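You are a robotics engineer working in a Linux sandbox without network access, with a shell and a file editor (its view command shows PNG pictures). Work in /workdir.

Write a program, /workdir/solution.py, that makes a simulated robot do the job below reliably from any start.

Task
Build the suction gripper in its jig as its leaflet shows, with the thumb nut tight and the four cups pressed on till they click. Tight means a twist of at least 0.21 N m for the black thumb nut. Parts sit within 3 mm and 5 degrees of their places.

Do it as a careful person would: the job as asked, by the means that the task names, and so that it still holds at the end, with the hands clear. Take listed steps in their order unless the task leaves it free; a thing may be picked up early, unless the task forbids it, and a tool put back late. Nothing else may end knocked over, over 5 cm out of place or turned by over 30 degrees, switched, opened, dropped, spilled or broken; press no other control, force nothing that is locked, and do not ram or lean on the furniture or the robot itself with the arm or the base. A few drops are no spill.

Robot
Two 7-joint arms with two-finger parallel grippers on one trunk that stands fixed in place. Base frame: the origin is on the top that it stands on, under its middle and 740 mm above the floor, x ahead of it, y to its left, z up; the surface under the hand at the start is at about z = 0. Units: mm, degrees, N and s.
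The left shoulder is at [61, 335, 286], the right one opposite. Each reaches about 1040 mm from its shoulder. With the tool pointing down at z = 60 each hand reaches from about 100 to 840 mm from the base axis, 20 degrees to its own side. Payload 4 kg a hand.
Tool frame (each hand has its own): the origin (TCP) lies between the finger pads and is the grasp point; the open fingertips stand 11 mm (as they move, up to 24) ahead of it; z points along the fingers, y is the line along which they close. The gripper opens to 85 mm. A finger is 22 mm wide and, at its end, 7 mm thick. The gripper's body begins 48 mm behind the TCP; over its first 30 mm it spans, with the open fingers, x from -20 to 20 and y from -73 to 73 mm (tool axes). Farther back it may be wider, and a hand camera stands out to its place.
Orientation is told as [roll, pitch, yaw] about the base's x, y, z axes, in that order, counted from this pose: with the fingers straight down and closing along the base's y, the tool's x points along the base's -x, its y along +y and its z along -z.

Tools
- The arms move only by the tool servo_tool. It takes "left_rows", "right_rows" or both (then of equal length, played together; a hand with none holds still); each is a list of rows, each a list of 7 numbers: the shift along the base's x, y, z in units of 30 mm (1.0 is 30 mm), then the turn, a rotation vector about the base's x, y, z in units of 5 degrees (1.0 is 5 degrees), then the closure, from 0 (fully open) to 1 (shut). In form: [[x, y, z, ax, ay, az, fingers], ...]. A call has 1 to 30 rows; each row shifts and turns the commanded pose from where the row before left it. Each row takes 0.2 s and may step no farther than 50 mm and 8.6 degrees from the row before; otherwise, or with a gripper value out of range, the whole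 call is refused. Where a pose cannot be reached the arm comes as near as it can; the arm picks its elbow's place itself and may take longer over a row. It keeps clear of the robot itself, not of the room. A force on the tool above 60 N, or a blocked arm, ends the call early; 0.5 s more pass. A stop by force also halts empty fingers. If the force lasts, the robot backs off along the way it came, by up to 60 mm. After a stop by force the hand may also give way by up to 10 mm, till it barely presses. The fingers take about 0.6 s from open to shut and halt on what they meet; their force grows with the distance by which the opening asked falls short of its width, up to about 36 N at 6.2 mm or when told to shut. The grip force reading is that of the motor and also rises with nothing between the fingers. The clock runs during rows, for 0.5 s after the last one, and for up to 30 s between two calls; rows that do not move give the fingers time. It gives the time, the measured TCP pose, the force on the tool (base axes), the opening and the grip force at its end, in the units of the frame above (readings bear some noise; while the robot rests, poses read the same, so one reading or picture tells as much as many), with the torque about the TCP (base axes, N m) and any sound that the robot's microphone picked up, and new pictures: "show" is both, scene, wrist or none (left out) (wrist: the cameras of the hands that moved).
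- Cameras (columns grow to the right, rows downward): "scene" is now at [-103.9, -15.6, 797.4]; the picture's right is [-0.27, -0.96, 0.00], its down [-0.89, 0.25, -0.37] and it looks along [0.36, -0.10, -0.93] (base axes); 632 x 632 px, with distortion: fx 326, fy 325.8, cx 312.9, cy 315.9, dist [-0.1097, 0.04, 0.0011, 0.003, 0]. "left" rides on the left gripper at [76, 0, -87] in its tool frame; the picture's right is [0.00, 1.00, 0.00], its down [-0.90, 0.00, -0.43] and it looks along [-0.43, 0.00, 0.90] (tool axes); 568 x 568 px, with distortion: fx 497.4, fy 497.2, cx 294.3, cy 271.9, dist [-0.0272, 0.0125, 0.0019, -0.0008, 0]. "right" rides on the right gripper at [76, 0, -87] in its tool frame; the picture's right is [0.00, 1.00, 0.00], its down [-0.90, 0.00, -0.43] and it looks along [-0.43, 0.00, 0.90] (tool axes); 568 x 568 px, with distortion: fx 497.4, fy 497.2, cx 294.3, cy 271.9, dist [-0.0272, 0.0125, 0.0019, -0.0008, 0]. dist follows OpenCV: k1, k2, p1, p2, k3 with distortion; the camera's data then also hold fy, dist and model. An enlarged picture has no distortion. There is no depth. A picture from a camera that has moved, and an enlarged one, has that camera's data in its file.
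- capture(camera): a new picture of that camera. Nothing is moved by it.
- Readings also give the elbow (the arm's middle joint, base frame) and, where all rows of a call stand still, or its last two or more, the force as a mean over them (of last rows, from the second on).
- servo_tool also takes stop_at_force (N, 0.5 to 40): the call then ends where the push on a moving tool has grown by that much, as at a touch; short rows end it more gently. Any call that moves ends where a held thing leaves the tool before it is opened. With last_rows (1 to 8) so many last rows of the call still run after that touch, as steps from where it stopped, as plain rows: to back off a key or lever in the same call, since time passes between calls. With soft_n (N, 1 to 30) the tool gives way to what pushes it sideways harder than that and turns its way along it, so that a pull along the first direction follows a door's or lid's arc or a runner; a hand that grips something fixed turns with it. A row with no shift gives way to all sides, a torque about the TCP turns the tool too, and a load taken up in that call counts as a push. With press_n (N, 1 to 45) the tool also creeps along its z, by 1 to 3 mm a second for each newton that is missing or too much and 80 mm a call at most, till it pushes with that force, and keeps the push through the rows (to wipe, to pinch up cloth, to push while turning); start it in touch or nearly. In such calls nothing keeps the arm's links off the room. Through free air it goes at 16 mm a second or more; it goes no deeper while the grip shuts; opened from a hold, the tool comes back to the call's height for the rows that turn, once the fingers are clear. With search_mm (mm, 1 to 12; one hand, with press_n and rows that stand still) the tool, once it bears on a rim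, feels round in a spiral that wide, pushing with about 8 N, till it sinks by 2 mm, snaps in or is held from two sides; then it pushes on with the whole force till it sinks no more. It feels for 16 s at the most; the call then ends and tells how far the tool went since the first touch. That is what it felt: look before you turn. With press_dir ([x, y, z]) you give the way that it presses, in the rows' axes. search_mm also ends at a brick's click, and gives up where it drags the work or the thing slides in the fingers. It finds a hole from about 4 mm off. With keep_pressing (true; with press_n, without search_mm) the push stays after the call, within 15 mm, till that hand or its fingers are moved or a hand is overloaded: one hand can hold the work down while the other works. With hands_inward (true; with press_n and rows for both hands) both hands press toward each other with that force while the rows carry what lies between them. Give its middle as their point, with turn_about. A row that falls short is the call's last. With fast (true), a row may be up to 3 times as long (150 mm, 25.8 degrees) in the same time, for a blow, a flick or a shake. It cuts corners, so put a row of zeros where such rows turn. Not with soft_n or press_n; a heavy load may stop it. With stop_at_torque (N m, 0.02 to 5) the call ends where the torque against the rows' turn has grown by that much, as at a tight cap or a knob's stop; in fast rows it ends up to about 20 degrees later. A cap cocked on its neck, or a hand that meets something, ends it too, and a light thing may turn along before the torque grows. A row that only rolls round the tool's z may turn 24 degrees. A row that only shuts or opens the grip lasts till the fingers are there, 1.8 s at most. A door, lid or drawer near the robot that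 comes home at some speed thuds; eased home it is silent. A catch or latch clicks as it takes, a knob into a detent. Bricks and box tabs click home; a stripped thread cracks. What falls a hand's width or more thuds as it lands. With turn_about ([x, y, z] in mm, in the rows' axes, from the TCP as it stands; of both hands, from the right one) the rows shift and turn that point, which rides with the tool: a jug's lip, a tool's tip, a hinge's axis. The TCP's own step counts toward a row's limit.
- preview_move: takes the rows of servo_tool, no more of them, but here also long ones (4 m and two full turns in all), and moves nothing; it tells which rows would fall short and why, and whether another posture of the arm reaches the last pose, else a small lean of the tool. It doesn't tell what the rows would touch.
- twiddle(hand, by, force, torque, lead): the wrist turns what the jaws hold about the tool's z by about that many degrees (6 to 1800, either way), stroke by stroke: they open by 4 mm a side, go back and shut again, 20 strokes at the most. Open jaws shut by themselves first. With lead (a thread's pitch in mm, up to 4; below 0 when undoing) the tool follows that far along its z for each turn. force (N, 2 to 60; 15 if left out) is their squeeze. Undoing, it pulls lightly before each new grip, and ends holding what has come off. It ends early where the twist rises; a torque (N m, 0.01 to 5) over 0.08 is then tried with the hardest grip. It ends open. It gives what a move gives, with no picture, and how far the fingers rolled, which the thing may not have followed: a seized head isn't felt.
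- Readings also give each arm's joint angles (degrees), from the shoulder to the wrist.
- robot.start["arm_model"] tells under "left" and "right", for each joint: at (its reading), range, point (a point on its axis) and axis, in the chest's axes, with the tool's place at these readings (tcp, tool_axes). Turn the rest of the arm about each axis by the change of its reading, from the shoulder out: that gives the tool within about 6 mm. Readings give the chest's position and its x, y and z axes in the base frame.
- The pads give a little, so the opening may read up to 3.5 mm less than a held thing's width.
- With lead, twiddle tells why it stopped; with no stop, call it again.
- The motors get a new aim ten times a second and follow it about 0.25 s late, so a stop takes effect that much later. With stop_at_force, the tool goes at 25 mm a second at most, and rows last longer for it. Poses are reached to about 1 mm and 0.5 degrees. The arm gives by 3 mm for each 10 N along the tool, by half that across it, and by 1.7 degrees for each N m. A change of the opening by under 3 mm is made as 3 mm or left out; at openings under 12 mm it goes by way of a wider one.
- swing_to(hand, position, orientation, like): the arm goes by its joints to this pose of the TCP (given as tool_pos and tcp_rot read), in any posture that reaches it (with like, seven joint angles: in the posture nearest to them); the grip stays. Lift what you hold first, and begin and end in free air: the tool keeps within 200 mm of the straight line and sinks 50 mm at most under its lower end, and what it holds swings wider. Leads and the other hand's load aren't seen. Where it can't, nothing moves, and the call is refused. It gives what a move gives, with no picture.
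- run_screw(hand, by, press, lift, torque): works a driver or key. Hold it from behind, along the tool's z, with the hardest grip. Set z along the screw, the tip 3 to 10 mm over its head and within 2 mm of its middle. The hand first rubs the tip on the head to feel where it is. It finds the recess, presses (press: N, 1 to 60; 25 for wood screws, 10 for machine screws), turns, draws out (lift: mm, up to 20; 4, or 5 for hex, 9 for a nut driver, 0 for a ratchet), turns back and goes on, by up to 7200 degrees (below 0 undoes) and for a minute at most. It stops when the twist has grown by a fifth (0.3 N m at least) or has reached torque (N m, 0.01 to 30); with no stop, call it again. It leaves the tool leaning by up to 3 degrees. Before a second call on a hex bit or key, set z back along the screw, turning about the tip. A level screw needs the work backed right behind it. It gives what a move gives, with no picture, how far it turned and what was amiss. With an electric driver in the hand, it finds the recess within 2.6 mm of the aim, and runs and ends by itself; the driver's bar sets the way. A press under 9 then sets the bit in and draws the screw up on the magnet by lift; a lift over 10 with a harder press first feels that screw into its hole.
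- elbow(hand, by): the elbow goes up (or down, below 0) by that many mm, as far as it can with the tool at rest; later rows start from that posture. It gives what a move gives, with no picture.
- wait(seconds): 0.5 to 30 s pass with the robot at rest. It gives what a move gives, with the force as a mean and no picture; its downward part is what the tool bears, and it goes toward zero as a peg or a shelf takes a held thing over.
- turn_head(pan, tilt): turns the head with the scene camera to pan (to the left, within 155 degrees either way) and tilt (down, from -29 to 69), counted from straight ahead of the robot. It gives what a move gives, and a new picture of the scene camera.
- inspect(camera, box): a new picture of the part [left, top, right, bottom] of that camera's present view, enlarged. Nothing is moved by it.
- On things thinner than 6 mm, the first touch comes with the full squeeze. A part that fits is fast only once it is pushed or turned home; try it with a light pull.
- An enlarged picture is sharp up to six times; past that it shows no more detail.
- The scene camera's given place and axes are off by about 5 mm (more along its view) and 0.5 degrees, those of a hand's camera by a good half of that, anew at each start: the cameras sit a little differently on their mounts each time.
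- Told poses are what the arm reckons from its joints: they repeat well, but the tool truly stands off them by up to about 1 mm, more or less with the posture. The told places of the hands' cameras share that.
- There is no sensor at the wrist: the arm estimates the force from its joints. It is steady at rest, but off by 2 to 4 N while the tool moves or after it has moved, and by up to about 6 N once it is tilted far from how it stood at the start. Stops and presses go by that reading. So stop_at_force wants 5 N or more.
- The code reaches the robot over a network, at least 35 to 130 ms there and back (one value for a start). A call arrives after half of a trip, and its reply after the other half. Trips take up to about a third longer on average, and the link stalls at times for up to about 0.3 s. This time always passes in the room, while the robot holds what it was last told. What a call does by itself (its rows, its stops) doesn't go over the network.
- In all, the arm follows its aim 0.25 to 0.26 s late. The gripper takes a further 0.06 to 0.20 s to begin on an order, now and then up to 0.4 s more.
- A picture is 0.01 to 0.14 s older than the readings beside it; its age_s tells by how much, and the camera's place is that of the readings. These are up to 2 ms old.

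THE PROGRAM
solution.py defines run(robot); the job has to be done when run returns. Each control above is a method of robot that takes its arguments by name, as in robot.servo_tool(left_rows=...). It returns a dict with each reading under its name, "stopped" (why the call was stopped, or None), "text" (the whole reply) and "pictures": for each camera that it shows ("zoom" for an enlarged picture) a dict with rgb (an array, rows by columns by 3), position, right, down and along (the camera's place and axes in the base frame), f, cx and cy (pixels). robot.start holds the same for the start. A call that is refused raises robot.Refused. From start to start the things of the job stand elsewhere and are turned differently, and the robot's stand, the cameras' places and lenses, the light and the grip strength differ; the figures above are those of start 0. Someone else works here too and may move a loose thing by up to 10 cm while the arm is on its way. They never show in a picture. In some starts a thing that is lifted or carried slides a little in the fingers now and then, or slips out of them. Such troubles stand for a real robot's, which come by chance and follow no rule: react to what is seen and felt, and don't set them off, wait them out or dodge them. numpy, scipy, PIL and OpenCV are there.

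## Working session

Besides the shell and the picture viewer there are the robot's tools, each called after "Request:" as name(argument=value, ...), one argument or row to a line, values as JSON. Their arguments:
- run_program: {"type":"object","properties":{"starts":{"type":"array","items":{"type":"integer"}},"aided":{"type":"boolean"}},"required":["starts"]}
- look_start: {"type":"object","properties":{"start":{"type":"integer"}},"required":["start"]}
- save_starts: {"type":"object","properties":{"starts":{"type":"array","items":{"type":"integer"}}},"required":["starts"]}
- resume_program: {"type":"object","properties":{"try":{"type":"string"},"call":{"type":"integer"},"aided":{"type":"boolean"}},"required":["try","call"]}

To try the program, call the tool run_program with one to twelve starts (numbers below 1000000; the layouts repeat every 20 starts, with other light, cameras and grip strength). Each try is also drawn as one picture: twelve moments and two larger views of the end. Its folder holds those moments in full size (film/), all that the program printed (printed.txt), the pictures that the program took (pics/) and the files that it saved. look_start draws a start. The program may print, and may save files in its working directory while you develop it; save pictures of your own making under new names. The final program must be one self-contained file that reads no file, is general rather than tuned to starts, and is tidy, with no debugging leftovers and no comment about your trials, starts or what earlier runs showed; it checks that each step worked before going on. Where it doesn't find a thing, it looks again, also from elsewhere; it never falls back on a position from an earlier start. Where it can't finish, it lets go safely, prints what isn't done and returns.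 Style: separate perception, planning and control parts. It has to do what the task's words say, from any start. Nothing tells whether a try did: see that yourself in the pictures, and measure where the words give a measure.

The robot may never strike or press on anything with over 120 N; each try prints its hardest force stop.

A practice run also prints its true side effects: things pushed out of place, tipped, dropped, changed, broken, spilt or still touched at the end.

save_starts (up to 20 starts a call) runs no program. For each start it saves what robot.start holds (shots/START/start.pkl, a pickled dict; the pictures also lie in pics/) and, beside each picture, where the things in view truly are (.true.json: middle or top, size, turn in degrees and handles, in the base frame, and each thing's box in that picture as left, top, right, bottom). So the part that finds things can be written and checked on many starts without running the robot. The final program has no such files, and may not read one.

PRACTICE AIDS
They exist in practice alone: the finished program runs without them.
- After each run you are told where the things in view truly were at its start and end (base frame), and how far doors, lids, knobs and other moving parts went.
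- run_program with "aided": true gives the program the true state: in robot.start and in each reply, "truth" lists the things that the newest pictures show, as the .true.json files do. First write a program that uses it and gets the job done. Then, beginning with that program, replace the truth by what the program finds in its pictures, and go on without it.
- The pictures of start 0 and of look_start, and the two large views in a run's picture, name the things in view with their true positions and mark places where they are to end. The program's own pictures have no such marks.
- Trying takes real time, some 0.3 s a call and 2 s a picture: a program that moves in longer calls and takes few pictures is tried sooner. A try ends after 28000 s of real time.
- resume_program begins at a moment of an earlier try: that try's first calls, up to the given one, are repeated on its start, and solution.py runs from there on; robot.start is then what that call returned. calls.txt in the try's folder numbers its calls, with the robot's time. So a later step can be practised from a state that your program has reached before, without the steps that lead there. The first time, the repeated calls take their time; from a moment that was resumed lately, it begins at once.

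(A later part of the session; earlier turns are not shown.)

```bash
cd /workdir && cat src/20_view.py
```

```text
# =============================================================================
# Perception
# =============================================================================

BENCH_X, BENCH_Y = (0.0, 620.0), (-620.0, 620.0)
SEARCH_RADIUS = 75.0    # round a place that a hand's camera examines
LEAST_GUESS, LEAST_LOCATED, LEAST_AGAIN, LEAST_IN_HAND = 0.2, 0.42, 0.3, 0.2


def blurred(image, sigma):
    return cv2.GaussianBlur(image.astype(np.float32), (0, 0), sigma)


def sampled(image, pixels):
    """The image's values at an array of pixels of three axes."""
    pixels = pixels.astype(np.float32)
    return cv2.remap(image, pixels[..., 0], pixels[..., 1], cv2.INTER_LINEAR,
                     borderMode=cv2.BORDER_REPLICATE)


def round_kernel(radius):
    size = 2 * max(1, round(radius)) + 1
    return cv2.getStructuringElement(cv2.MORPH_ELLIPSE, (size, size))


class View:
    """A picture without distortion, its camera's pose, and a mask of what is hidden in it."""

    def __init__(self, rgb, pose, focal, centre):
        self.rgb, self.pose, self.focal, self.centre = rgb, pose, focal, np.array(centre, float)
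        self.hidden = np.zeros(rgb.shape[:2], bool)
        self.blockers = []

    @classmethod
    def of(cls, picture, correction=np.eye(4)):
        pose = np.eye(4)
        pose[:3] = np.column_stack([picture[key] for key in ("right", "down", "along", "position")])
        return cls(picture["rgb"], rigid(pose) @ correction, picture["f"], (picture["cx"], picture["cy"]))

    def bare(self, offset=np.eye(4)):
        """The same picture with nothing masked, from a camera that is moved by offset."""
        return View(self.rgb, offset @ self.pose, self.focal, self.centre)

    def shrunk(self, factor):
        size = [round(n * factor) for n in self.rgb.shape[1::-1]]
        factor = size[0] / self.rgb.shape[1]
        small = View(cv2.resize(self.rgb, size, interpolation=cv2.INTER_AREA), self.pose,
                     self.focal * factor, (self.centre + 0.5) * factor - 0.5)
        small.hidden = cv2.resize(self.hidden.astype(np.uint8), size) > 0
        return small

    @property
    def eye(self):
        return self.pose[:3, 3]

    def pixels_of(self, in_camera):
        return self.focal * in_camera[..., :2] / np.maximum(in_camera[..., 2:], 1.0) + self.centre

    def project(self, points):
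        return self.pixels_of(apply(inv(self.pose), points))

    def point_at(self, pixels, height):
        """Where the sight through each pixel meets a level plane."""
        level = (np.asarray(pixels, float) - self.centre) / self.focal
        sight = level @ self.pose[:3, :2].T + self.pose[:3, 2]
        return self.eye + sight * (height - self.eye[2]) / np.minimum(sight[..., 2:], -1e-3)

    def scale_at(self, point):
        """Pixels to the mm."""
        return self.focal / max(apply(inv(self.pose), point)[2], 1.0)

    def looked_up(self, mask, pixels):
        """The mask's value at each pixel; false outside the picture."""
        pixels = np.rint(pixels).astype(int)
        inside = np.clip(pixels, 2, np.array(mask.shape[::-1]) - 3)
        return mask[inside[..., 1], inside[..., 0]] & np.all(inside == pixels, -1)

    def shows(self, pixels):
        return self.looked_up(~self.hidden, pixels)

    def silhouette(self, pieces, pose):
        mask = np.zeros(self.hidden.shape, np.uint8)
        for piece in pieces:
            pixels = np.clip(self.project(apply(pose, piece)), -20000, 20000)
            cv2.fillConvexPoly(mask, cv2.convexHull(np.rint(pixels * 8).astype(np.int32)), 1, shift=3)
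        return mask

    def hiding(self, pieces, pose, margin=3):
        """The same view with a body's outline masked."""
        other = copy.copy(self)
        other.hidden = self.hidden | (cv2.dilate(self.silhouette(pieces, pose), round_kernel(margin)) > 0)
        return other

    def without(self, things, margin=3):
        view = self
        for thing in things:
            view = view.hiding(thing.kind.shape.pieces, thing.pose, margin)
        return view

    def among(self, things):
        """The same view, knowing that these things hide what lies behind them."""
        other = copy.copy(self)
        other.blockers = things
        return other

    @cached_property
    def tones(self):
        """The picture on a scale on which its grain is about even."""
        return blurred(20 * np.sqrt(self.rgb + 8.0), 0.6)

    @cached_property
    def edge_field(self):
        """At each pixel twice the angle of the edge there, as a vector as long as it is clear."""
        image = blurred(self.tones, 0.7)
        dx, dy = (cv2.Sobel(image, cv2.CV_32F, *order, scale=1 / 8) for order in ((1, 0), (0, 1)))
        xx, yy, xy = (blurred(product.sum(2), 0.7) for product in (dx * dx, dy * dy, dx * dy))
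        grain = 6 * np.median(xx + yy) + 8
        return np.dstack([yy - xx, -2 * xy]) / (xx + yy + grain)[..., None]

    @cached_property
    def colours(self):
        """Masks of the kit's colours, judged against the blue of the bench around."""
        light = np.log(blurred(self.rgb, 1.0) + 6)
        warmth = light[..., 0] - light[..., 2]
        green = light[..., 1] - (light[..., 0] + light[..., 2]) / 2
        counts, steps = np.histogram(warmth[np.abs(green) < 0.12], np.arange(-0.7, -0.08, 0.02))
        usual = steps[counts.argmax()] + 0.01
        bench = (np.abs(warmth - usual) < 0.08) & (np.abs(green) < 0.12)
        reach = self.rgb.shape[0] / 20
        weight = blurred(bench, reach) + 1e-3

        def over_bench(channel):
            mean = channel[bench].mean() if bench.any() else 0.0
            return channel - mean - blurred((channel - mean) * bench, reach) / weight

        warmth, green, level = over_bench(warmth), over_bench(green), over_bench(light.mean(2))
        plain = (np.abs(green) < 0.12) & (warmth > -0.1) & (warmth < 0.6)
        masks = {"red": (warmth > 0.7) & (green < -0.14),
                 "brass": (warmth > 0.6) & (green > 0.08),
                 "blue": warmth < -0.45,
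                 "dark": plain & (level < -0.25) & ((warmth > 0.1) | (level < -0.7)),
                 "pale": plain & (level > -0.45) & ((warmth > 0.11) | (level > 0.3))}
        masks["any"] = (np.any(list(masks.values()), 0) | (warmth > 0.2) | (np.abs(green) > 0.15))
        return masks

    def edges_of(self, shape, pose):
        """A shape's edge points in sight: in its own frame, as pixels, and their pixel normals."""
        points, directions = shape.edges(apply(inv(pose), self.eye))
        for other in self.blockers:
            free = other.kind.shape.in_sight(apply(inv(other.pose) @ pose, points),
                                             apply(inv(other.pose), self.eye), -0.5)
            points, directions = points[free], directions[free]
        pixels = self.project(apply(pose, points))
        along = self.project(apply(pose, points + 0.01 * directions)) - pixels
        along /= norm(along, axis=1, keepdims=True) + 1e-12
        return points, pixels, np.column_stack([along[:, 1], -along[:, 0]])


def doubled(normals):
    """Edge directions in the form of the edge field."""
    x, y = normals.T
    return np.column_stack([y * y - x * x, -2 * x * y])


def nearest_edges(view, pixels, normals, reach):
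    """For each pixel the step along its normal to the likeliest edge, and that edge's strength."""
    steps = np.arange(-reach - 3, reach + 3.01, 0.5)
    line = pixels[:, None] + steps[:, None] * normals[:, None]
    beside = np.column_stack([-normals[:, 1], normals[:, 0]])[:, None]
    profile = np.mean([sampled(view.tones, line + side * beside) for side in range(-2, 3)], 0)
    slope = 2 * norm(gaussian_filter1d(profile, 1.5, axis=1, order=1), axis=2)
    is_peak = (slope >= np.roll(slope, 1, 1)) & (slope > np.roll(slope, -1, 1)) & (np.abs(steps) <= reach)
    merit = np.sqrt(np.maximum(slope - 2, 0)) * is_peak * np.exp(-0.5 * (steps / (0.6 * reach)) ** 2)
    rows, best = np.arange(len(pixels)), merit.argmax(1).clip(1, len(steps) - 2)
    before, at, after = (slope[rows, best + k] for k in (-1, 0, 1))
    fraction = 0.25 * (before - after) / np.minimum(before - 2 * at + after, -1e-6)
    return steps[best] + fraction, np.where(merit[rows, best] > 0, at, 0.0)


def fit_edges(views, shape, placed, spread, reaches):
    """The parameters at which a shape's edges lie on those of the pictures.

    placed(parameters) gives the shape's pose for each view; spread is how far each
    parameter is expected to stray from 0, and reaches the search widths in pixels.
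    """
    spread = np.array(spread, float)
    scaled = np.zeros(len(spread))
    for reach in reaches:
        matches = []
        for index, (view, pose) in enumerate(zip(views, placed(scaled * spread))):
            points, pixels, normals = view.edges_of(shape, pose)
            seen = view.shows(pixels)
            if seen.any():
                points, pixels, normals = points[seen], pixels[seen], normals[seen]
                steps, strength = nearest_edges(view, pixels, normals, reach)
                matches.append((index, points, pixels + steps[:, None] * normals, normals,
                                np.minimum(strength / 12, 1.0)))
        if not matches:
            break

        def misfit(trial):
            poses = placed(trial * spread)
            return np.concatenate([((views[i].project(apply(poses[i], points)) - goal) * normals).sum(1)
                                   for i, points, goal, normals, _ in matches])

        error = misfit(scaled)
        slopes = np.column_stack([(misfit(scaled + 1e-4 * unit) - error) / 1e-4
                                  for unit in np.eye(len(spread))])
        trust = np.concatenate([match[4] for match in matches])
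        step = np.zeros(len(spread))
        for attempt in range(6):
            tolerance = reach * (0.25 if attempt else 0.6)
            weighted = slopes.T * trust / (1 + ((error + slopes @ step) / tolerance) ** 2) / 10
            step = -np.linalg.solve(weighted @ slopes + np.eye(len(spread)), weighted @ error + scaled)
        scaled += step
    return scaled * spread


def edge_support(view, shape, pose):
    """How well the picture bears out a shape's edges, from 0 to 1; hidden ones count a little."""
    _, pixels, normals = view.edges_of(shape, pose)
    seen = view.shows(pixels)
    if not seen.any():
        return 0.0
    agreement = (sampled(view.edge_field, pixels[None, seen])[0] * doubled(normals[seen])).sum()
    return float(agreement / max(seen.sum(), 0.5 * len(seen)))


ON_BENCH = (8.0, 8.0, 0.0, 0.0, 0.0, 8.0)
ANYHOW = (6.0, 6.0, 6.0, 12.0, 12.0, 12.0)


def refined(views, thing, spread=ON_BENCH, reach=2.5, axes=np.eye(4)):
    """The thing with its pose fitted to the pictures.

    It may shift along and turn about the given axes by about spread; reach is in mm.
    """
    shape, frame = thing.kind.shape, axes.copy()
    frame[:3, 3] = thing.middle
    inside = inv(frame) @ thing.pose
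    widest = max(reach * views[0].scale_at(thing.middle), 3.0)
    reaches = [widest, *np.geomspace(widest, 2.0, 5), 2.0]
    change = fit_edges(views, shape, lambda six: [frame @ twist(six) @ inside] * len(views), spread, reaches)
    pose = frame @ twist(change) @ inside
    return Thing(thing.kind, pose, np.mean([edge_support(view, shape, pose) for view in views]))


def colour_shares(view, thing):
    """The share of a thing's outline that has its colour, and that share of a band around it."""
    body = view.silhouette(thing.kind.shape.pieces, thing.pose)
    scale = view.scale_at(thing.middle)
    band = cv2.dilate(body, round_kernel(5 * scale)) > cv2.dilate(body, round_kernel(2 * scale))
    regions = (body > 0) & ~view.hidden, band & ~view.hidden
    return [view.colours[thing.kind.colour][region].sum() / (region.sum() + 1) for region in regions]


def best_first(things):
    return sorted(things, key=lambda thing: -thing.score)


class Matcher:
    """Compares things of one kind with a coarse copy of a view, at many shifts at once.

    The edges and the colour of known things don't count.
    """

    def __init__(self, view, kind, place, known=()):
        scale = view.scale_at(place)
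        self.view = coarse = view.shrunk(1.1 / scale) if scale > 1.5 else view
        explained = coarse.hidden.astype(np.uint8)
        for thing in known:
            _, pixels, normals = coarse.among(known).edges_of(thing.kind.shape, thing.pose)
            strokes = pixels[:, None] + np.array([[[-1.5], [1.5]]]) * normals[:, None, ::-1] * (-1, 1)
            cv2.polylines(explained, list(np.rint(strokes.clip(-9999, 9999)).astype(np.int32)), False, 1, 2)
        alike = coarse.without([thing for thing in known if thing.kind.colour == kind.colour], 1)
        self.layers = np.dstack([coarse.edge_field * (explained == 0)[..., None],
                                 coarse.colours[kind.colour] & ~alike.hidden]).astype(np.float32)

    def likeness(self, thing, offsets):
        """How like the picture the thing is, when shifted by each of the offsets."""
        view, shape, scale = self.view, thing.kind.shape, self.view.scale_at(thing.middle)
        _, pixels, normals = view.edges_of(shape, thing.pose)
        middle = view.project(thing.middle)
        steps = np.rint(view.project(thing.middle + offsets) - middle).astype(int)
        half, play = int(np.abs(pixels - middle).max(initial=0) + 5 * scale + 2), np.abs(steps).max()
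        if max(half, play) > len(self.layers):
            return np.zeros(len(offsets))
        corner = np.rint(middle).astype(int) - half
        patch = View(np.zeros((2 * half + 1, 2 * half + 1, 3)), view.pose, view.focal, view.centre - corner)
        body = patch.silhouette(shape.pieces, thing.pose)
        band = cv2.dilate(body, round_kernel(4 * scale)) - body
        edges = np.zeros(body.shape + (2,), np.float32)
        columns, rows = (np.rint(pixels).astype(int) - corner).T
        np.add.at(edges, (rows, columns), doubled(normals) / len(pixels))
        template = np.dstack([blurred(edges, 0.8), 0.5 * (body / body.sum() - band / band.sum())])
        window = cv2.warpAffine(self.layers, np.column_stack([np.eye(2), play - corner]),
                                (len(body) + 2 * play,) * 2, flags=cv2.INTER_NEAREST)
        scores = cv2.matchTemplate(window, template.astype(np.float32), cv2.TM_CCORR)
        return scores[steps[:, 1] + play, steps[:, 0] + play]


def slid_to_match(matchers, thing, offsets):
    """The thing, shifted by that offset at which the pictures are most like it."""
    scores = np.mean([matcher.likeness(thing, offsets) for matcher in matchers], 0)
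    return Thing(thing.kind, shift(*offsets[scores.argmax()]) @ thing.pose, scores.max())


def level_offsets(radius):
    return grid(span(radius, 0.9), span(radius, 0.9), [0.0])


def found_near(view, kind, poses, radius, known=()):
    """The best fit of a kind within radius of any of these poses, on their level."""
    matchers, offsets = [Matcher(view, kind, apply(poses[0], kind.shape.middle), known)], level_offsets(radius)
    rough = best_first(slid_to_match(matchers, Thing(kind, pose), offsets) for pose in poses)[0]
    best = refined([view.among(known)], rough)
    inside, around = colour_shares(view.without([other for other in known if other.kind is not JIG]), best)
    on_its_colour = kind.colour == JIG.colour and best.bottom > 5
    best.score = best.score if on_its_colour else (2 * best.score + inside - around) / 3
    return best


def found_again(view, thing, others, radius):
    """A known thing as a new picture shows it, or None if it has gone."""
    kind, middle = thing.kind, thing.middle
    step = kind.yaw_step or (10.0 if 10 < tilt(thing.pose) < 170 else 0.0)
    poses = [shift(*middle) @ turn(z=yaw) @ shift(*-middle) @ thing.pose
             for yaw in (span(2 * step, step) if step else [0])]
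    near = [other for other in others if other.kind is JIG or norm(other.middle - middle) < 130]
    seen = found_near(view, kind, poses, radius, near)
    is_plain = tilt(thing.pose) < 1 and thing.bottom < 1
    return seen if seen.score > (kind.least_score if is_plain else LEAST_AGAIN) else None


def in_all_attitudes(kind, place):
    """A part with its middle at a place, in the attitudes that it may have after a fall."""
    if kind in BARS:
        leans = list(product((0, 45, 90, 180, 270, 315), (0, 17))) + [(0, 35), (180, 35)]
    elif kind is HUB:
        leans = [(0, 0)] + [lean for angle in (22, 50, 90) for lean in ((angle, 0), (0, angle))]
        leans += [(90, 22), (90, -22), (90, 68), (90, 112), (112, 0), (0, 112), (18, 18), (18, -18)]
    else:
        leans = [(0, angle) for angle in (0, 22, 45, 68, 90, 112, 135, 158, 180) if angle < 100 or kind is not DISC]
    things = []
    for roll, pitch in leans:
        count = 200 / kind.yaw_step if kind.yaw_step else 24 * math.sin(math.radians(pitch))
        for yaw in np.linspace(0, 360, max(round(count), 1), endpoint=False):
            attitude = turn(z=yaw) @ turn(y=pitch) @ turn(x=roll)
            things.append(Thing(kind, shift(*place) @ attitude @ shift(*-kind.shape.middle)))
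    return things


def unlike(things, count):
    """The best few things that differ clearly in place or attitude."""
    kept = []
    for thing in best_first(things):
        axes = [0, 2] if thing.kind.yaw_step else [2]
        if len(kept) < count and all(norm(thing.middle - other.middle) > 10
                                     or norm((thing.pose - other.pose)[:3, axes]) > 0.6 for other in kept):
            kept.append(thing)
    return kept


def guesses_round(view, kind, place, known):
    """Rough poses in which one picture may show a part near a place, likeliest first."""
    matchers, offsets = [Matcher(view, kind, place, known)], level_offsets(SEARCH_RADIUS)
    guesses = unlike([slid_to_match(matchers, thing, offsets) for thing in in_all_attitudes(kind, place)], 8)
    return [guess for guess in guesses if guess.score > LEAST_GUESS]


def located(views, guesses, known):
    """The part that several views show at or near one of the guesses, or None."""
    kind = guesses[0].kind
    matchers = [Matcher(view, kind, guesses[0].middle, known) for view in views]
    views = [view.among(known) for view in views]

    def fitted(guess):
        thing = refined(views, refined(views, guess, ANYHOW, 4.0), ANYHOW, 2.0)
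        coloured = max(colour_shares(view, thing)[0] for view in views) > 0.35
        solid = thing.bottom > -3.0 and all(thing.share_within(other, 2.0) < 0.03 for other in known)
        thing.score *= coloured and solid
        return thing

    def at_its_depth(guess):
        sight = (views[0].eye - guess.middle) / (views[0].eye - guess.middle)[2]
        steps = grid(span(3.0, 1.0), span(3.0, 1.0), np.arange(-4.0, 65.0, 1.5) - guess.bottom)
        return slid_to_match(matchers, guess, steps * (1, 1, 0) + steps[:, 2:] * sight)

    rough = [at_its_depth(guess) for guess in guesses]
    fits = best_first(map(fitted, rough))
    place = (fits if fits[0].score > LEAST_LOCATED else best_first(rough))[0].middle
    offsets = grid(span(12.0, 1.0), span(12.0, 1.0), span(12.0, 2.0))
    closer = unlike([slid_to_match(matchers, thing, offsets) for thing in in_all_attitudes(kind, place)], 6)
    best = best_first(fits + [fitted(guess) for guess in closer])[0]
    return best if best.score > LEAST_LOCATED else None


def colour_spots(view, kind):
    """The places where a patch of the kind's colour has about its width, likeliest first."""
    scale = view.scale_at(view.point_at(np.array(view.hidden.shape[::-1]) / 2, 0.0))
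    mask = cv2.medianBlur((view.colours[kind.colour] & ~view.hidden).astype(np.uint8), 3)
    if kind.colour != "brass":
        mask = cv2.morphologyEx(mask, cv2.MORPH_CLOSE, round_kernel((4 + kind.girth / 8) * scale))
    depth = blurred(cv2.distanceTransform(mask, cv2.DIST_L2, 5), 1.0)
    rows, columns = np.nonzero((depth >= cv2.dilate(depth, np.ones((7, 7)))) & (depth > 2))
    places = view.point_at(np.column_stack([columns, rows]), kind.shape.middle[2])
    girths = depth[rows, columns] / [view.scale_at(place) for place in places]
    oddness = np.abs(np.log(girths / kind.girth))
    spots = []
    for index in np.argsort(oddness):
        if oddness[index] < 0.6 and all(norm(places[index] - spot) > 25 for spot in spots):
            spots.append(places[index])
    return spots


def on_bench(place):
    return BENCH_X[0] < place[0] < BENCH_X[1] and BENCH_Y[0] < place[1] < BENCH_Y[1]


def found_anywhere(view, kind, count):
    """Up to count upright things of a kind in the picture, best first."""
    yaws = np.arange(0, 180, kind.yaw_step or 180)
    radius = 40 if kind in BARS else 0.2 * kind.girth + 15
    found = []
    for spot in filter(on_bench, colour_spots(view, kind)):
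        if sum(thing.score > kind.least_score + 0.15 for thing in found) >= count:
            break
        thing = found_near(view, kind, [flat(spot[0], spot[1], yaw) for yaw in yaws], radius)
        if thing.score > kind.least_score:
            found = distinct(found + [thing])
    return found[:count]


def distinct(things):
    """The things, best first, without those that overlap a better one."""
    kept = []
    for thing in best_first(things):
        if all(thing.share_within(other, -1.0) < 0.1 for other in kept):
            kept.append(thing)
    return kept


def camera_correction(views, jig):
    """How a hand camera truly sits and where the jig is, from pictures of the jig from several sides."""
    def placed(values):
        pose = jig.pose @ twist(values[6:])
        return [view.pose @ inv(twist(values[:6])) @ inv(view.pose) @ pose for view in views]

    spread = [3.0] * 3 + [0.3] * 3 + [10.0, 10.0, 0.0, 0.15, 0.15, 3.0]
    values = fit_edges(views, JIG.shape, placed, spread, [18, 14, 10, 7, 5, 4, 3, 2.5, 2])
    support = min(edge_support(view, JIG.shape, pose) for view, pose in zip(views, placed(values)))
    return twist(values[:6]), Thing(JIG, jig.pose @ flat(*values[6:8], values[11]), support)


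def is_same(known, seen):
    """Whether the head, which tells only upright things and those roughly, sees a known thing."""
    return (known.kind is seen.kind and tilt(known.pose) < 5 and norm(known.middle - seen.middle) < 10
            and (not known.kind.yaw_step or abs(wrap(heading(known.pose) - heading(seen.pose), 180)) < 10))


def is_in_place(views, expected, others):
    seen = refined([view.among(others) for view in views], expected, (1.5, 1.5, 2.0, 2.0, 2.0, 2.0))
    return seen.score > 0.35 and norm(seen.middle - expected.middle) < 3.0 and tilt(seen.pose) < 5.0


def clutter_in(view):
    """Points on whatever else stands on the bench: low things, and boards that lean back."""
    step = 5.0
    xs, ys = np.arange(BENCH_X[0], BENCH_X[1] + 100, step), np.arange(*BENCH_Y, step)
    cells = grid(xs, ys, [0.0]).reshape(len(xs), len(ys), 3)
    foreign = view.colours["any"] & ~view.hidden
    taken = view.looked_up(foreign, view.project(cells)).astype(np.uint8)
    taken = cv2.morphologyEx(taken, cv2.MORPH_OPEN, np.ones((4, 4)))
    _, labels, sizes, _ = cv2.connectedComponentsWithStats(taken)
    is_board = (sizes[labels, cv2.CC_STAT_AREA] * step ** 2 > 120 ** 2) & (taken > 0)
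    points = [np.zeros((0, 3))]
    standing = cells[(taken > 0) & ~is_board]
    for height in np.arange(5, 60, 10):
        standing = standing[view.looked_up(foreign, view.project(standing + height * UP))]
        points.append(standing + height * UP)
    columns = np.flatnonzero(is_board.any(0))
    if len(columns):
        feet = cells[median_filter(is_board.argmax(0)[columns], 15, mode="nearest"), columns]
        points += [feet + height * np.array([0.5, 0.0, 1.0]) for height in np.arange(0, 280, 8)]
    return np.vstack(points)


def things_in(views, wanted):
    """The things that the views show, up to the count that is wanted of each kind."""
    things = []
    for kind, count in wanted.items():
        found = []
        for view in views:
            if sum(thing.score > kind.least_score + 0.2 for thing in found) < count:
                found = distinct(found + found_anywhere(view.without(things, 4), kind, count))[:count]
        things += found
    return things


STEADY_IN_HAND = (1.0, 0.4, 0.3, 0.1, 0.1, 0.5)
SLID_IN_HAND = (3.5, 0.4, 3.5, 0.3, 5.0, 0.5)


def fitted_in_hand(view, tool, load, opening):
    """A held thing's pose in the tool's frame; it is taken as slid only where that fits clearly better."""
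    squeeze = np.diag([1.0, min((opening + 1.5) / 32, 1.0) if load.kind is CUP else 1.0, 1.0, 1.0])
    pad = finger_reach(opening) - 6.0

    def fitted(x, z, swing, spread, reach):
        slide = shift(x, 0.0, z + pad) @ turn(y=swing) @ shift(z=-pad)
        thing = refined([view], load.moved(tool @ squeeze @ slide), spread, reach, tool)
        return Thing(load.kind, rigid(inv(tool @ squeeze) @ thing.pose), thing.score)

    steady = fitted(0, 0, 0, STEADY_IN_HAND, 3.0)
    slides = [(0, 0), (0, 6), (0, -6), (6, 0), (-6, 0)]
    swings = (0, -12, 12, -25, 25, -45, 45) if steady.score < 0.4 else (0,)
    slid = best_first(fitted(*slide, swing, SLID_IN_HAND, 4.0) for slide, swing in product(slides, swings))[0]
    has_moved = norm(slid.skin - load.skin, axis=1).max() > 2.5
    return slid if has_moved and slid.score > steady.score + 0.08 else steady
```

```bash
cd /workdir && cat src/30_plan.py
```

```text
# =============================================================================
# Planning
# =============================================================================

@dataclass(frozen=True, eq=False)
class Grip:
    """Where the pads meet a part: at the frame's origin, closing along its y."""
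    frame: np.ndarray
    width: float
    face: np.ndarray        # points of the part, 1 mm apart, that a pad can bear on


def grip_at(frame, width, across, heights):
    """A grip on a face that spans these ranges of the frame's x and z."""
    face = grid(np.arange(across[0], across[1] + 0.5), [0.0], np.arange(heights[0], heights[1] + 0.5))
    return Grip(frame, width, apply(frame, face))


def all_round(width, height, heights):
    return [grip_at(flat(0, 0, yaw, height), width, (0, 0), np.subtract(heights, height))
            for yaw in range(0, 360, 15)]


def along_bar(distance):
    """Grips beside a bar's notch: across its width, and across its thickness for one on its side."""
    grips = []
    for end, yaw in product((distance, -distance), (0, 180)):
        grips.append(grip_at(flat(end, 0, yaw, 10.5), 22.0, (-15, 15), (-10, 3)))
        grips.append(grip_at(flat(end, 0, yaw, 7.0) @ turn(x=90), 14.0, (-15, 15), (-10, 10)))
    return grips


GRIPS = {
    HUB: [grip_at(flat(0, 0, yaw, 18.0), width, (-20, 20), (-17, 4))
          for width, yaw in ((42, 0), (42, 180), (56, 90), (56, 270))],
    HOLDER: all_round(20.0, 19.0, (1, 21)) + all_round(20.0, 13.0, (1, 21))[::12],
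    LONG_ARM: along_bar(41.0),
    SHORT_ARM: along_bar(36.0),
    DISC: all_round(34.0, 10.5, (1, 8)),
    NUT: all_round(28.0, 12.0, (5, 13)),
    CUP: all_round(32.0, 14.0, (13, 29)),
}


@dataclass(frozen=True, eq=False)
class Step:
    """A part's place in the jig."""
    kind: Kind
    seat: np.ndarray
    entry: float            # how far above its seat it first meets anything
    rest: float = 0.0       # and how far above it a light push leaves it

    @property
    def is_fastened(self):
        return self.kind in (NUT, CUP)

    def covers(self, other):
        shape, (x, y, z) = self.kind.shape, (inv(self.seat) @ other.seat)[:3, 3]
        return z < 0 and abs(x) < shape.high[0] and abs(y) < shape.high[1]


STEPS = ([Step(HUB, flat(0, 0, 0, 10), 7.0)]
         + [Step(HOLDER, flat(x, y, 0, 10), 8.0) for x, y in RING_PLACES]
         + [Step(LONG_ARM, flat(0, 0, 0, 32), 39.0), Step(SHORT_ARM, flat(0, 0, 90, 32), 36.0),
            Step(DISC, flat(0, 0, 0, 46), 25.0), Step(NUT, flat(0, 0, 0, 55), 16.0, 7.5)]
         + [Step(CUP, flat(x, y, 0, 46), 10.0, 2.0) for x, y in RING_PLACES])

OPEN_BY = (18.0, 9.0)   # the opening beyond a part's width on the way down to it, roomy and tight
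RELEASE_BY = 10.0       # and on the way up from it
BITE = 8.0              # how far the fingertips go past a grip's point
FLOOR_GAP = 2.5         # under the fingertips
LOOK_HEIGHT = 90.0      # above a grasp, for the first look
VIEW_DISTANCE = 150.0   # of the TCP from a place that it examines
CARRY_HEIGHT = 88.0     # of a carried part's underside
HOVER_GAP = 6.0         # above a part's entry, for the last look
LEAST_CLEARANCE = 1.5


class Reach:
    """What one arm can reach, judged by where the wrist is from the shoulder."""

    WRIST_BEHIND_TCP = 309.5
    NEAREST, FARTHEST = 262.0, 712.0
    MOST_ROLL = 148.0

    def __init__(self, shoulder):
        self.shoulder = np.array(shoulder, float)
        self.side = 1 if shoulder[1] > 0 else -1

    def to_wrist(self, tool):
        return tool[:3, 3] - self.WRIST_BEHIND_TCP * tool[:3, 2] - self.shoulder

    def bearing(self, tool):
        x, y, _ = self.to_wrist(tool)
        return math.degrees(math.atan2(y, x))

    def roll(self, tool):
        """The angle of the last joint, about."""
        return wrap(180 + self.side * (self.bearing(tool) - heading(tool)))

    def strain(self, *tools):
        """The cost of the worst of the poses: 0 for an easy one, infinite out of reach."""
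        worst = 0.0
        for tool in tools:
            wrist, roll = self.to_wrist(tool), abs(self.roll(tool))
            stretch = norm(wrist)
            if not self.NEAREST < stretch < self.FARTHEST or roll > self.MOST_ROLL:
                return math.inf
            sideways = abs(wrist[0] * tool[1, 2] - wrist[1] * tool[0, 2]) / norm(wrist[:2])
            worst = max(worst, max(roll - 110, 0) / 8 + max(300 - stretch, stretch - 670, 0) / 8
                        + 12 * sideways ** 2)
        return worst

    def route(self, start, goal, start_roll=None, lag=1.0, stride=40.0):
        """Poses from start to goal that keep off the shoulder and the last joint's stop.

        With a lag over 1 the tool turns late on the way, under 1 early.
        """
        rolls = [self.roll(start), self.roll(goal)]
        if start_roll is not None:
            rolls[0] = start_roll + wrap(rolls[0] - start_roll)
        yaws = [self.bearing(tool) + self.side * (180 - roll) for tool, roll in zip((start, goal), rolls)]
        leans = [rotation_vector(turn(z=-yaw) @ tool @ TOOL_DOWN) for tool, yaw in zip((start, goal), yaws)]
        count = int(max(norm(goal[:3, 3] - start[:3, 3]) / stride,
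                        math.hypot(yaws[1] - yaws[0], norm(leans[1] - leans[0])) / 7.5)) + 1
        poses = []
        for done in np.arange(1, count) / count:
            turned = done ** lag if lag >= 1 else 1 - (1 - done) ** (1 / lag)
            tool = (shift(*(start[:3, 3] + done * (goal[:3, 3] - start[:3, 3])))
                    @ turn(z=yaws[0] + turned * (yaws[1] - yaws[0]))
                    @ turn(*(leans[0] + turned * (leans[1] - leans[0]))) @ TOOL_DOWN)
            poses.append(self.off_the_shoulder(tool))
        return poses + [goal]

    def off_the_shoulder(self, tool):
        wrist = self.to_wrist(tool)
        wanted = math.sqrt(max(self.NEAREST ** 2 - wrist[2] ** 2, 0.0))
        return shift(*(wrist[:2] * max(wanted / norm(wrist[:2]) - 1, 0.0))) @ tool


def column_points(x, y, radius, height):
    return np.vstack([ring_points(x, y, z, radius, 10.0)[:, :3] for z in np.arange(0, height, 10.0)])


BODY_CORNERS = np.vstack([grid(*box.T) for box in hand_boxes(20.0)[:3]])


def body_height(tool):
    """How far the gripper's body and its camera are above the bench."""
    return apply(tool, BODY_CORNERS)[:, 2].min()


class Room:
    """Points on everything that a hand and its load have to keep clear of."""

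    def __init__(self, clouds):
        self.points = np.vstack(clouds)
        self.tree = cKDTree(self.points)

    def hand_clearance(self, tool, opening):
        near = self.points[self.tree.query_ball_point(apply(tool, (0, 0, -150)), 230.0)]
        inside = apply(inv(tool), near)
        gaps = [norm(np.maximum(low - inside, 0) + np.maximum(inside - high, 0), axis=1).min(initial=50.0)
                for low, high in hand_boxes(opening)]
        return min(*gaps, body_height(tool))

    def load_clearance(self, thing):
        return float(min(self.tree.query(thing.skin, distance_upper_bound=50.0)[0].min(), 50.0))

    def route_clearance(self, poses, opening, load=None):
        """The least gap on a route; load is a thing with its pose in the tool's frame."""
        gaps = [self.hand_clearance(tool, opening) for tool in poses]
        if load is not None:
            gaps += [self.load_clearance(load.moved(tool)) for tool in poses]
        return min(gaps)


class Bench:
    """What is known of where things are, and of the steps that are done."""

    def __init__(self, shoulders):
        self.stands = [column_points(x, y, 68.0, 340.0) for x, y, _ in shoulders]
        self.stands.append(column_points(0.0, 0.0, 50.0, 340.0))
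        self.clutter = np.zeros((0, 3))
        self.jig = None
        self.loose, self.done = [], []
        self.lost = []      # parts that have gone from where they were last known to be

    def at_seat(self, step):
        return Thing(step.kind, self.jig.pose @ step.seat)

    @property
    def seated(self):
        return [self.at_seat(step) for step in self.done]

    @property
    def known(self):
        return [self.jig] + self.seated + self.loose

    @property
    def to_do(self):
        return [step for step in STEPS if step not in self.done]

    @property
    def unsecured(self):
        """The steps that are done, but whose parts could still be knocked out."""
        return [step for step in self.done
                if not step.is_fastened and not any(other.covers(step) for other in self.done)]

    def out_of_place(self, steps, views):
        """Those of the steps whose parts the views don't show in their seats."""
        return [step for step in steps if not is_in_place(
            views, self.at_seat(step), [self.jig] + [self.at_seat(other) for other in self.done if other is not step])]

    def wanted(self):
        """How many parts of each kind are still to go in, the easiest to tell first."""
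        kinds = [step.kind for step in self.to_do]
        return {kind: kinds.count(kind) for kind in (CUP, HOLDER, LONG_ARM, SHORT_ARM, NUT, HUB, DISC)}

    def lacks(self, kind):
        return sum(thing.kind is kind for thing in self.loose) < self.wanted()[kind]

    def lose(self, thing):
        self.loose = [other for other in self.loose if other is not thing]
        self.lost.append(thing)

    def add(self, thing):
        """Notes a part that was found; one that is about upright on the bench is so exactly."""
        if thing is not None:
            thing = squared(thing)
            if tilt(thing.pose) < 6 and thing.bottom < 3 and not self.is_over_jig(thing.skin):
                thing.pose = flat(*thing.pose[:2, 3], heading(thing.pose))
            self.loose.append(thing)
            self.lost = [other for other in self.lost if self.lacks(other.kind)]

    def leads(self, kind, news, spots):
        """Places to look for a part: where one has turned up or was lost, patches of its colour, the jig."""
        places = news + [thing.middle * (1, 1, 0) + 15 * UP for thing in self.lost[::-1] if thing.kind is kind]
        if len(places) > len(news):
            spots = sorted(spots, key=lambda spot: norm(spot - places[len(news)]))[:4]
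            spots += list(apply(self.jig.pose, [(45, 0, 20), (-45, 0, 20)]))
            places += sorted(spots, key=lambda spot: norm(spot - places[len(news)]))
        return [place for index, place in enumerate(places)
                if index < len(news) or all(norm(place - other) > 35 for other in places[:index])]

    def is_over_jig(self, points):
        return np.all(np.abs(apply(inv(self.jig.pose), points)[..., :2]) < JIG.shape.high[:2], -1).any()

    def to_move(self, kind):
        """The loose parts in the order to take them: those on the jig from the top, then those of a kind."""
        strays = [thing for thing in self.loose if self.is_over_jig(thing.skin)]
        others = [thing for thing in best_first(self.loose) if thing.kind is kind and thing not in strays]
        return sorted(strays, key=lambda thing: -thing.bottom) + sorted(others, key=turns_to_upright)

    def room(self, but=None):
        return Room([thing.skin for thing in self.known if thing is not but] + self.stands + [self.clutter])

    def over_jig(self, reach, roll, height=190.0):
        """The upright tool pose over the jig at which the last joint has this angle."""
        place = self.jig.pose[:3, 3] + height * UP
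        return tool_pose(place, reach.bearing(tool_pose(place)) + reach.side * (180 - roll))

    def route(self, reach, start, start_roll, goal, opening, load=None):
        """The first roomy route of those that turn evenly, late, early or over the jig, and its least gap."""
        routes = [reach.route(start, goal, start_roll, lag) for lag in (1.0, 3.0, 1 / 3)]
        height = max(160.0, start[2, 3], goal[2, 3])
        first, second = (self.over_jig(reach, np.clip(roll, -140, 140), height)
                         for roll in (start_roll, reach.roll(goal)))
        routes.append(reach.route(start, first, start_roll) + reach.route(first, second)
                      + reach.route(second, goal))
        room, best = self.room(), None
        for poses in routes:
            gap = room.route_clearance(poses, opening, load)
            if best is None or gap > best[1] + 1:
                best = poses, gap
            if gap > 10:
                break
        return best

    def free_spots(self, room):
        """Places on the bench round the jig that are well apart, roomiest first."""
        places = grid(np.arange(160.0, 440.0, 15.0), self.jig.pose[1, 3] + span(255.0, 15.0), [8.0])
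        gaps, spots = room.tree.query(places)[0], []
        for index in np.argsort(-gaps):
            if gaps[index] > 35 and all(norm(places[index] - spot) > 40 for spot in spots):
                spots.append(places[index])
        return spots[:20]

    def sweep(self, kind):
        """Places that cover the bench, first those near a lost part or else near the arms' feet."""
        places = grid(np.arange(90.0, 560.0, 130.0), self.jig.pose[1, 3] + span(470.0, 130.0), [15.0])
        near = [thing.middle for thing in self.lost if thing.kind is kind] or [stand[0] for stand in self.stands]
        return sorted(places, key=lambda place: min(norm((place - other)[:2]) for other in near))


def crowding(clearance):
    """The cost of a small gap."""
    return math.inf if clearance < LEAST_CLEARANCE else max(14.0 - clearance, 0.0) ** 2 / 5


def cheapest_first(options, further_cost):
    """The items of (cost, item) pairs in the order of their whole cost; its dear part is reckoned late."""
    queue = [(cost, True, index) for index, (cost, _) in enumerate(options) if cost < math.inf]
    heapq.heapify(queue)
    while queue:
        cost, is_partial, index = heapq.heappop(queue)
        if is_partial:
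            heapq.heappush(queue, (cost + further_cost(options[index][1]), False, index))
        elif cost < math.inf:
            yield options[index][1]


def viewpoints(place, reach, room):
    """Up to three tool poses from which a hand's camera sees a place from different sides."""
    options, chosen = [], []
    for yaw, pitch in product(range(0, 360, 20), (0, -20, 15)):
        tool = tool_pose(place, yaw, pitch) @ shift(z=-VIEW_DISTANCE)
        cost = reach.strain(tool) + abs(pitch) / 5
        if cost < math.inf and room.hand_clearance(tool, 85.0) > 20:
            options.append((cost, tool, apply(tool, HAND_CAMERA)))
    for _ in options[:3]:
        chosen.append(min(options, key=lambda option: option[0] - min(
            [norm(option[2] - other[2]) for other in chosen], default=0.0) / 8))
    return sorted((tool for _, tool, _ in chosen), key=reach.roll)


def turns_to_upright(thing):
    """How many quarter turns in the fingers a part needs to be upright."""
    if thing.kind in BARS and abs(thing.pose[2, 1]) > 0.7:
        return 2
    quarters = round(tilt(thing.pose) / 90)
    return quarters % 2 if thing.kind is DISC else quarters


def squared(thing):
    """The same part, with a pose whose y axis is level if it is round, and right side up if it is the disc."""
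    pose = thing.pose
    if thing.kind is DISC and pose[2, 2] < 0:
        pose = pose @ shift(z=DISC.shape.high[2]) @ turn(x=180)
    if not thing.kind.yaw_step:
        pose = pose @ turn(z=math.degrees(math.atan2(pose[2, 1], pose[2, 0])))
    return Thing(thing.kind, pose, thing.score)


def rests(kind, grip):
    """The part as it can lie on the bench with a grip's closing line level."""
    things = [Thing(kind, turn(y=angle) @ inv(grip.frame)) for angle in (0, 90, 180, 270)]
    return [thing.moved(shift(*-thing.middle[:2], -thing.bottom)) for thing in things]


def held(thing, grip, pitch, rest=None, lift=0.0):
    """A part as a grip holds it, in the tool's frame; the tool leans by pitch about its closing line.

    The fingertips keep off the floor, also where the part is to rest, and by lift more.
    """
    frame, tip = thing.pose @ grip.frame, finger_reach(grip.width)
    slope = math.degrees(math.asin(np.clip(frame[2, 1], -1, 1)))
    tool = (shift(*frame[:3, 3]) @ turn(z=heading(frame)) @ turn(x=slope) @ turn(y=-pitch) @ TOOL_DOWN
            @ shift(z=BITE - tip))
    load, spread = inv(tool) @ thing.pose, grip.width / 2 + 16
    fingertips = grid((-11, 11), (-spread, spread), [tip])
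    for lying, extra in ((thing, lift), (rest or thing, 0.0)):
        tool = lying.pose @ inv(load)
        lack = lying.bottom + FLOOR_GAP - apply(tool, fingertips)[:, 2].min()
        load = inv(raised(tool, max(lack, 0.0) + extra)) @ lying.pose
    return Thing(thing.kind, load)


def contact(load, grip):
    """About how many mm of a held part the pads bear on."""
    x, _, z = apply(load.pose, grip.face).T
    tip = finger_reach(grip.width)
    return np.count_nonzero((np.abs(x) < 11) & (z < tip) & (z > tip - 36))


def look_pose(grasp):
    return raised(grasp, LOOK_HEIGHT)


def carrying(tool, load):
    """The same pose at the height at which a load is carried; a bar's far end may droop."""
    return raised(tool, CARRY_HEIGHT + 20.0 * (load.kind in BARS) - load.moved(tool).bottom)


def alike_poses(kind, pose):
    """The poses in which a part is the same as in this one."""
    return [pose @ turn(z=yaw) for yaw in range(0, 360, 180 if kind.yaw_step else 15)]


@dataclass
class Plan:
    """How one hand takes a part, and where the part then goes."""
    hand: str
    thing: Thing
    grip: Grip
    load: Thing             # the part in the tool's frame
    opening: float          # on the way down
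    rest: Thing             # the part as it is to lie, at the origin
    goal: np.ndarray = None
    step: Step = None       # the step that this does, if the goal is a seat

    @property
    def grasp(self):
        return self.thing.pose @ inv(self.load.pose)


class Planner:
    """Finds ways to move one part, among all else that is on the bench."""

    def __init__(self, bench, reaches, ready_hand, but=None):
        self.bench, self.reaches, self.ready_hand = bench, reaches, ready_hand
        self.room = bench.room(but)
        self.spots = bench.free_spots(self.room)

    def grasps(self, thing, turns):
        """The ways to take a part that let it be set down so many turns from upright, easiest first."""
        options, itself = [], Room([thing.skin])
        for grip in GRIPS[thing.kind]:
            slope = abs((thing.pose @ grip.frame)[2, 1])
            wanted = [rest for rest in rests(thing.kind, grip) if turns_to_upright(rest) == turns]
            for rest, pitch, lift in product(wanted if slope < 0.6 else [], range(-60, 41, 10), (0.0, 3.0)):
                load = held(thing, grip, pitch, rest, lift)
                grasp, release = thing.pose @ inv(load.pose), rest.pose @ inv(load.pose)
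                touch, lean = contact(load, grip), tilt(release @ TOOL_DOWN)
                if touch < 3 or lean > 65:
                    continue
                out_of_sight = thing.kind in BARS and load.middle[0] < 0
                cost = (0.4 * (abs(pitch) + lean) + 30 * slope + 3 * lift + 3 * max(6 - touch, 0)
                        + grip.width / 10 + crowding(body_height(release)) + 50 * out_of_sight)
                for hand, reach in self.reaches.items():
                    effort = (reach.strain(grasp, look_pose(grasp)) + abs(reach.roll(grasp)) / 100
                              + 2.0 * (hand != self.ready_hand))
                    options += [(cost + effort + OPEN_BY[0] - margin,
                                 Plan(hand, thing, grip, load, grip.width + margin, rest)) for margin in OPEN_BY]

        def tightness(plan):
            fits = itself.hand_clearance(plan.grasp, plan.opening) > LEAST_CLEARANCE
            return crowding(self.room.hand_clearance(plan.grasp, plan.opening)) if fits else math.inf

        return cheapest_first(options, tightness)

    def goals(self, plan, poses, on_bench=False):
        """The poses to which a plan's load can be brought, easiest first."""
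        reach, load, options = self.reaches[plan.hand], plan.load, []
        for pose in poses:
            tool = pose @ inv(load.pose)
            cost = reach.strain(tool)
            if cost < math.inf:
                cost = max(cost, reach.strain(carrying(tool, load)))
                options.append((cost + abs(reach.roll(tool) - reach.roll(plan.grasp)) / 100, pose))

        def tightness(pose):
            gap = self.room.hand_clearance(pose @ inv(load.pose), plan.grip.width + RELEASE_BY)
            if not on_bench:
                return crowding(gap + 4.0)
            return crowding(gap / 1.5 - 2.0) + crowding(self.room.load_clearance(Thing(load.kind, pose)) / 3 - 1.0)

        return cheapest_first(options, tightness)

    def seats(self, plan, step):
        return self.goals(plan, alike_poses(step.kind, self.bench.at_seat(step).pose))

    def places(self, plan):
        """The poses on the bench in which a plan's load can be set down."""
        poses = [flat(x, y, yaw) @ plan.rest.pose for x, y, _ in self.spots for yaw in range(0, 360, 20)]
        return self.goals(plan, poses, on_bench=True)

    def seatings(self, thing, step):
        """The ways to bring a part straight to its seat."""
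        if thing.kind is step.kind and tilt(thing.pose) < 20:
            for plan in self.grasps(thing, 0):
                plan.goal, plan.step = next(self.seats(plan, step), None), step
                if plan.goal is not None:
                    yield plan

    def shifts(self, thing, turns):
        """The ways to lay a part on a free spot so many turns from upright, such that it can be turned on."""
        for plan in islice(self.grasps(thing, turns), 12):
            for goal in islice(self.places(plan), 12):
                if turns == 0 or self.can_turn(squared(Thing(thing.kind, goal)), turns - 1):
                    plan.goal = goal
                    yield plan
                    break

    def can_turn(self, thing, turns):
        return any(next(self.places(plan), None) is not None for plan in islice(self.grasps(thing, turns), 3))

    def ways(self, thing, step):
        """Plans for a part, those that get it farthest first: to its seat, more upright, or just aside."""
        thing.pose = squared(thing).pose
        turns = turns_to_upright(thing)
        groups = [self.seatings(thing, step)] + [self.shifts(thing, left) for left in range(turns + 1)]
        return (plans for plans in (list(islice(group, 6)) for group in groups) if plans)
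```

```bash
cd /workdir && cat src/40_arm.py
```

```text
# =============================================================================
# Control
# =============================================================================

class Trouble(Exception):
    """Something went otherwise than planned."""


class Link:
    """The robot, with its latest readings and the sounds that it has heard."""

    def __init__(self, robot):
        self.robot, self.readings, self.sounds = robot, dict(robot.start), []

    def call(self, control, **arguments):
        try:
            reply = getattr(self.robot, control)(**arguments)
        except self.robot.Refused as refusal:
            raise Trouble(f"{control} was refused: {refusal}") from refusal
        self.readings.update(reply)
        if reply.get("heard"):
            self.sounds.append(str(reply["heard"]))
        return reply

    def picture(self, camera, box):
        return self.call("inspect", camera=camera, box=[int(side) for side in box])["pictures"]["zoom"]


def rows_between(start, poses, closure, fine=True):
    """The rows that lead through the poses; fine ones keep within a row's limits."""
    rows = []
    for before, after in zip([start] + poses, poses):
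        step, rotation = after[:3, 3] - before[:3, 3], rotation_vector(after @ inv(before))
        count = int(max(norm(step) / 48, norm(rotation) / 8.4)) + 1 if fine else 1
        rows += [[*map(float, step / 30 / count), *map(float, rotation / 5 / count), closure]] * count
    return rows


def straight(start, goal, stride):
    """Evenly spaced poses on the line to a goal."""
    step, rotation = goal[:3, 3] - start[:3, 3], rotation_vector(goal @ inv(start))
    count = int(norm(step) / stride) + 1
    poses = [turn(*(rotation * k / count)) @ start for k in range(1, count + 1)]
    for k, pose in enumerate(poses, 1):
        pose[:3, 3] = start[:3, 3] + step * k / count
    return poses


class Arm:
    """One arm with its gripper and its camera."""

    FULL_OPENING, EMPTY = 85.0, 7.0
    TOUCH = 7.0
    ELBOW_UP = [-42, 8, 0, 88, 0, 84, 132]

    def __init__(self, link, hand):
        self.link, self.hand = link, hand
        joints = link.readings["arm_model"][hand]["point"]
        self.reach = Reach(np.add(link.readings["chest position"], (*joints[0][:2], joints[1][2])))
        self.rest = tool_pose(self.reach.shoulder + (270, self.reach.side * 250, 85), self.reach.side * 90)
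        self.picture_size = link.readings["pictures"][hand]["rgb"].shape[1::-1]
        self.closure = 0.0
        self.correction = None
        self.parked = False
        self.holds = False
        self.lose_aim()

    def reading(self, name):
        return self.link.readings[f"{self.hand}_{name}"]

    @property
    def pose(self):
        pose = shift(*self.reading("tool_pos"))
        pose[:3, :3] = Rotation.from_euler("xyz", self.reading("tcp_rot"), degrees=True).as_matrix()
        return pose @ TOOL_DOWN

    @property
    def width(self):
        return self.reading("grip_width")

    @property
    def roll(self):
        return self.reading("joint angles")[6]

    def bulk(self):
        """Bodies that enclose the arm from its foot to its elbow."""
        joints = [self.reach.shoulder * (1, 1, 0), self.reach.shoulder, self.reading("elbow")]
        cube = grid(*[(-80, 80)] * 3)
        return [np.vstack([cube + a, cube + b]) for a, b in zip(joints, joints[1:])]

    def lose_aim(self):
        """Takes the measured pose for the commanded one, after a move that the robot steered."""
        self.aim, self.aim_checks = self.pose, 1

    def check_aim(self):
        """Draws the reckoned commanded pose towards the mean of where the tool comes to rest."""
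        self.aim_checks += 1
        share, error = max(1 / self.aim_checks, 0.15), inv(self.aim) @ self.pose
        self.aim = self.aim @ twist(share * np.r_[error[:3, 3], rotation_vector(error)])

    def play(self, poses, still=0, **options):
        """Goes through the poses and then stands still for some rows; gives the last reply."""
        self.parked = False
        rows = rows_between(self.aim, poses, self.closure) + [[0.0] * 6 + [self.closure]] * still
        for first in range(0, len(rows), 30):
            reply = self.link.call("servo_tool", **{f"{self.hand}_rows": rows[first:first + 30]}, **options)
            if reply["stopped"] or "press_n" in options:
                self.lose_aim()
            if self.holds and (self.width < self.EMPTY or "left the tool" in (reply["stopped"] or "")):
                self.holds = False
                self.lose_aim()
                raise Trouble(f"the part has slipped out of the {self.hand} hand")
            if reply["stopped"] or "press_n" in options:
                return reply
        if poses:
            self.aim = poses[-1]
        return reply

    def follow(self, poses):
        """Goes through free air and checks that it got there."""
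        reply = self.play(poses, still=2)
        if reply["stopped"]:
            raise Trouble(f"the {self.hand} arm stopped: {reply['stopped']}")
        miss = inv(self.pose) @ poses[-1]
        if norm(miss[:3, 3]) > 5 or norm(rotation_vector(miss)) > 3:
            self.lose_aim()
            raise Trouble(f"the {self.hand} arm fell short of its aim")
        self.check_aim()

    def route_to(self, goal, lag=1.0):
        return self.reach.route(self.aim, goal, self.roll, lag)

    def go_straight(self, goal, stride=25.0):
        self.follow(straight(self.aim, goal, stride))

    def feel_down(self, depth, stride=3.0, force=TOUCH):
        """Goes gently down; tells whether a touch stopped it."""
        start, checks = self.aim, self.aim_checks
        reply = self.play(straight(start, raised(start, -depth), stride), still=1, stop_at_force=force)
        if reply["stopped"] and norm((self.pose - start)[:2, 3]) < 2.5:
            self.aim, self.aim_checks = raised(start, (self.pose - start)[2, 3]), min(checks, 3)
        return bool(reply["stopped"])

    def ease_off(self):
        """Takes back a push that no stop has ended."""
        depth = (self.pose - self.aim)[2, 3]
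        if depth > 1.0:
            self.play(straight(self.aim, raised(self.aim, depth), 5.0), still=1)

    def rise_to(self, height):
        """Goes straight up to at least this height, also from a touch."""
        goal = raised(self.aim, max(height, self.pose[2, 3]) - self.aim[2, 3])
        self.play(straight(self.aim, goal, 15.0), still=2)
        if norm((self.pose - goal)[:3, 3]) > 1.5:
            self.lose_aim()

    def feel_round(self):
        """Feels for the opening under a part that bears on a rim, and pushes it in."""
        self.play([], still=5, press_n=15.0, press_dir=[0.0, 0.0, -1.0], search_mm=2.5)

    def twiddle(self, angle, lead, torque):
        """Turns a nut; tells how far, and whether it was the twist that ended it."""
        reply = self.link.call("twiddle", hand=self.hand, by=angle, lead=lead, torque=torque)
        self.lose_aim()
        self.set_opening(self.width)
        return reply.get("fingers rolled", 0.0), "twist" in (reply["stopped"] or "")

    def set_opening(self, opening):
        """The opening for the rows that follow."""
        self.closure = float(np.clip(1 - opening / self.FULL_OPENING, 0, 1))

    def open_to(self, opening):
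        self.holds = False
        self.set_opening(opening)
        self.play([], still=3)

    def shut(self):
        self.open_to(0.0)
        self.holds = self.width > self.EMPTY

    def can_follow(self, poses):
        few = poses[::-(len(poses) // 29 + 1)][::-1]
        rows = rows_between(self.aim, few, self.closure, fine=False)
        return "fall short" not in self.link.call("preview_move", **{f"{self.hand}_rows": rows})["text"]

    def park(self):
        """Goes from free air to the rest pose, out of the way of the other arm and the head camera."""
        if not self.parked:
            self.follow(self.route_to(self.rest))
            if abs(self.reading("joint angles")[2]) > 25:
                self.link.call("swing_to", hand=self.hand, position=self.rest[:3, 3].tolist(),
                               orientation=[0.0, 0.0, heading(self.rest)], like=self.ELBOW_UP)
                self.lose_aim()
            self.parked = True

    def look(self):
        """A picture from the hand's camera, with the fingers masked."""
        picture = self.link.picture(self.hand, (0, 0, *self.picture_size))
        view = View.of(picture, np.eye(4) if self.correction is None else self.correction)
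        return view.hiding([grid(*box.T) for box in hand_boxes(self.width)[3:]], self.pose)
```

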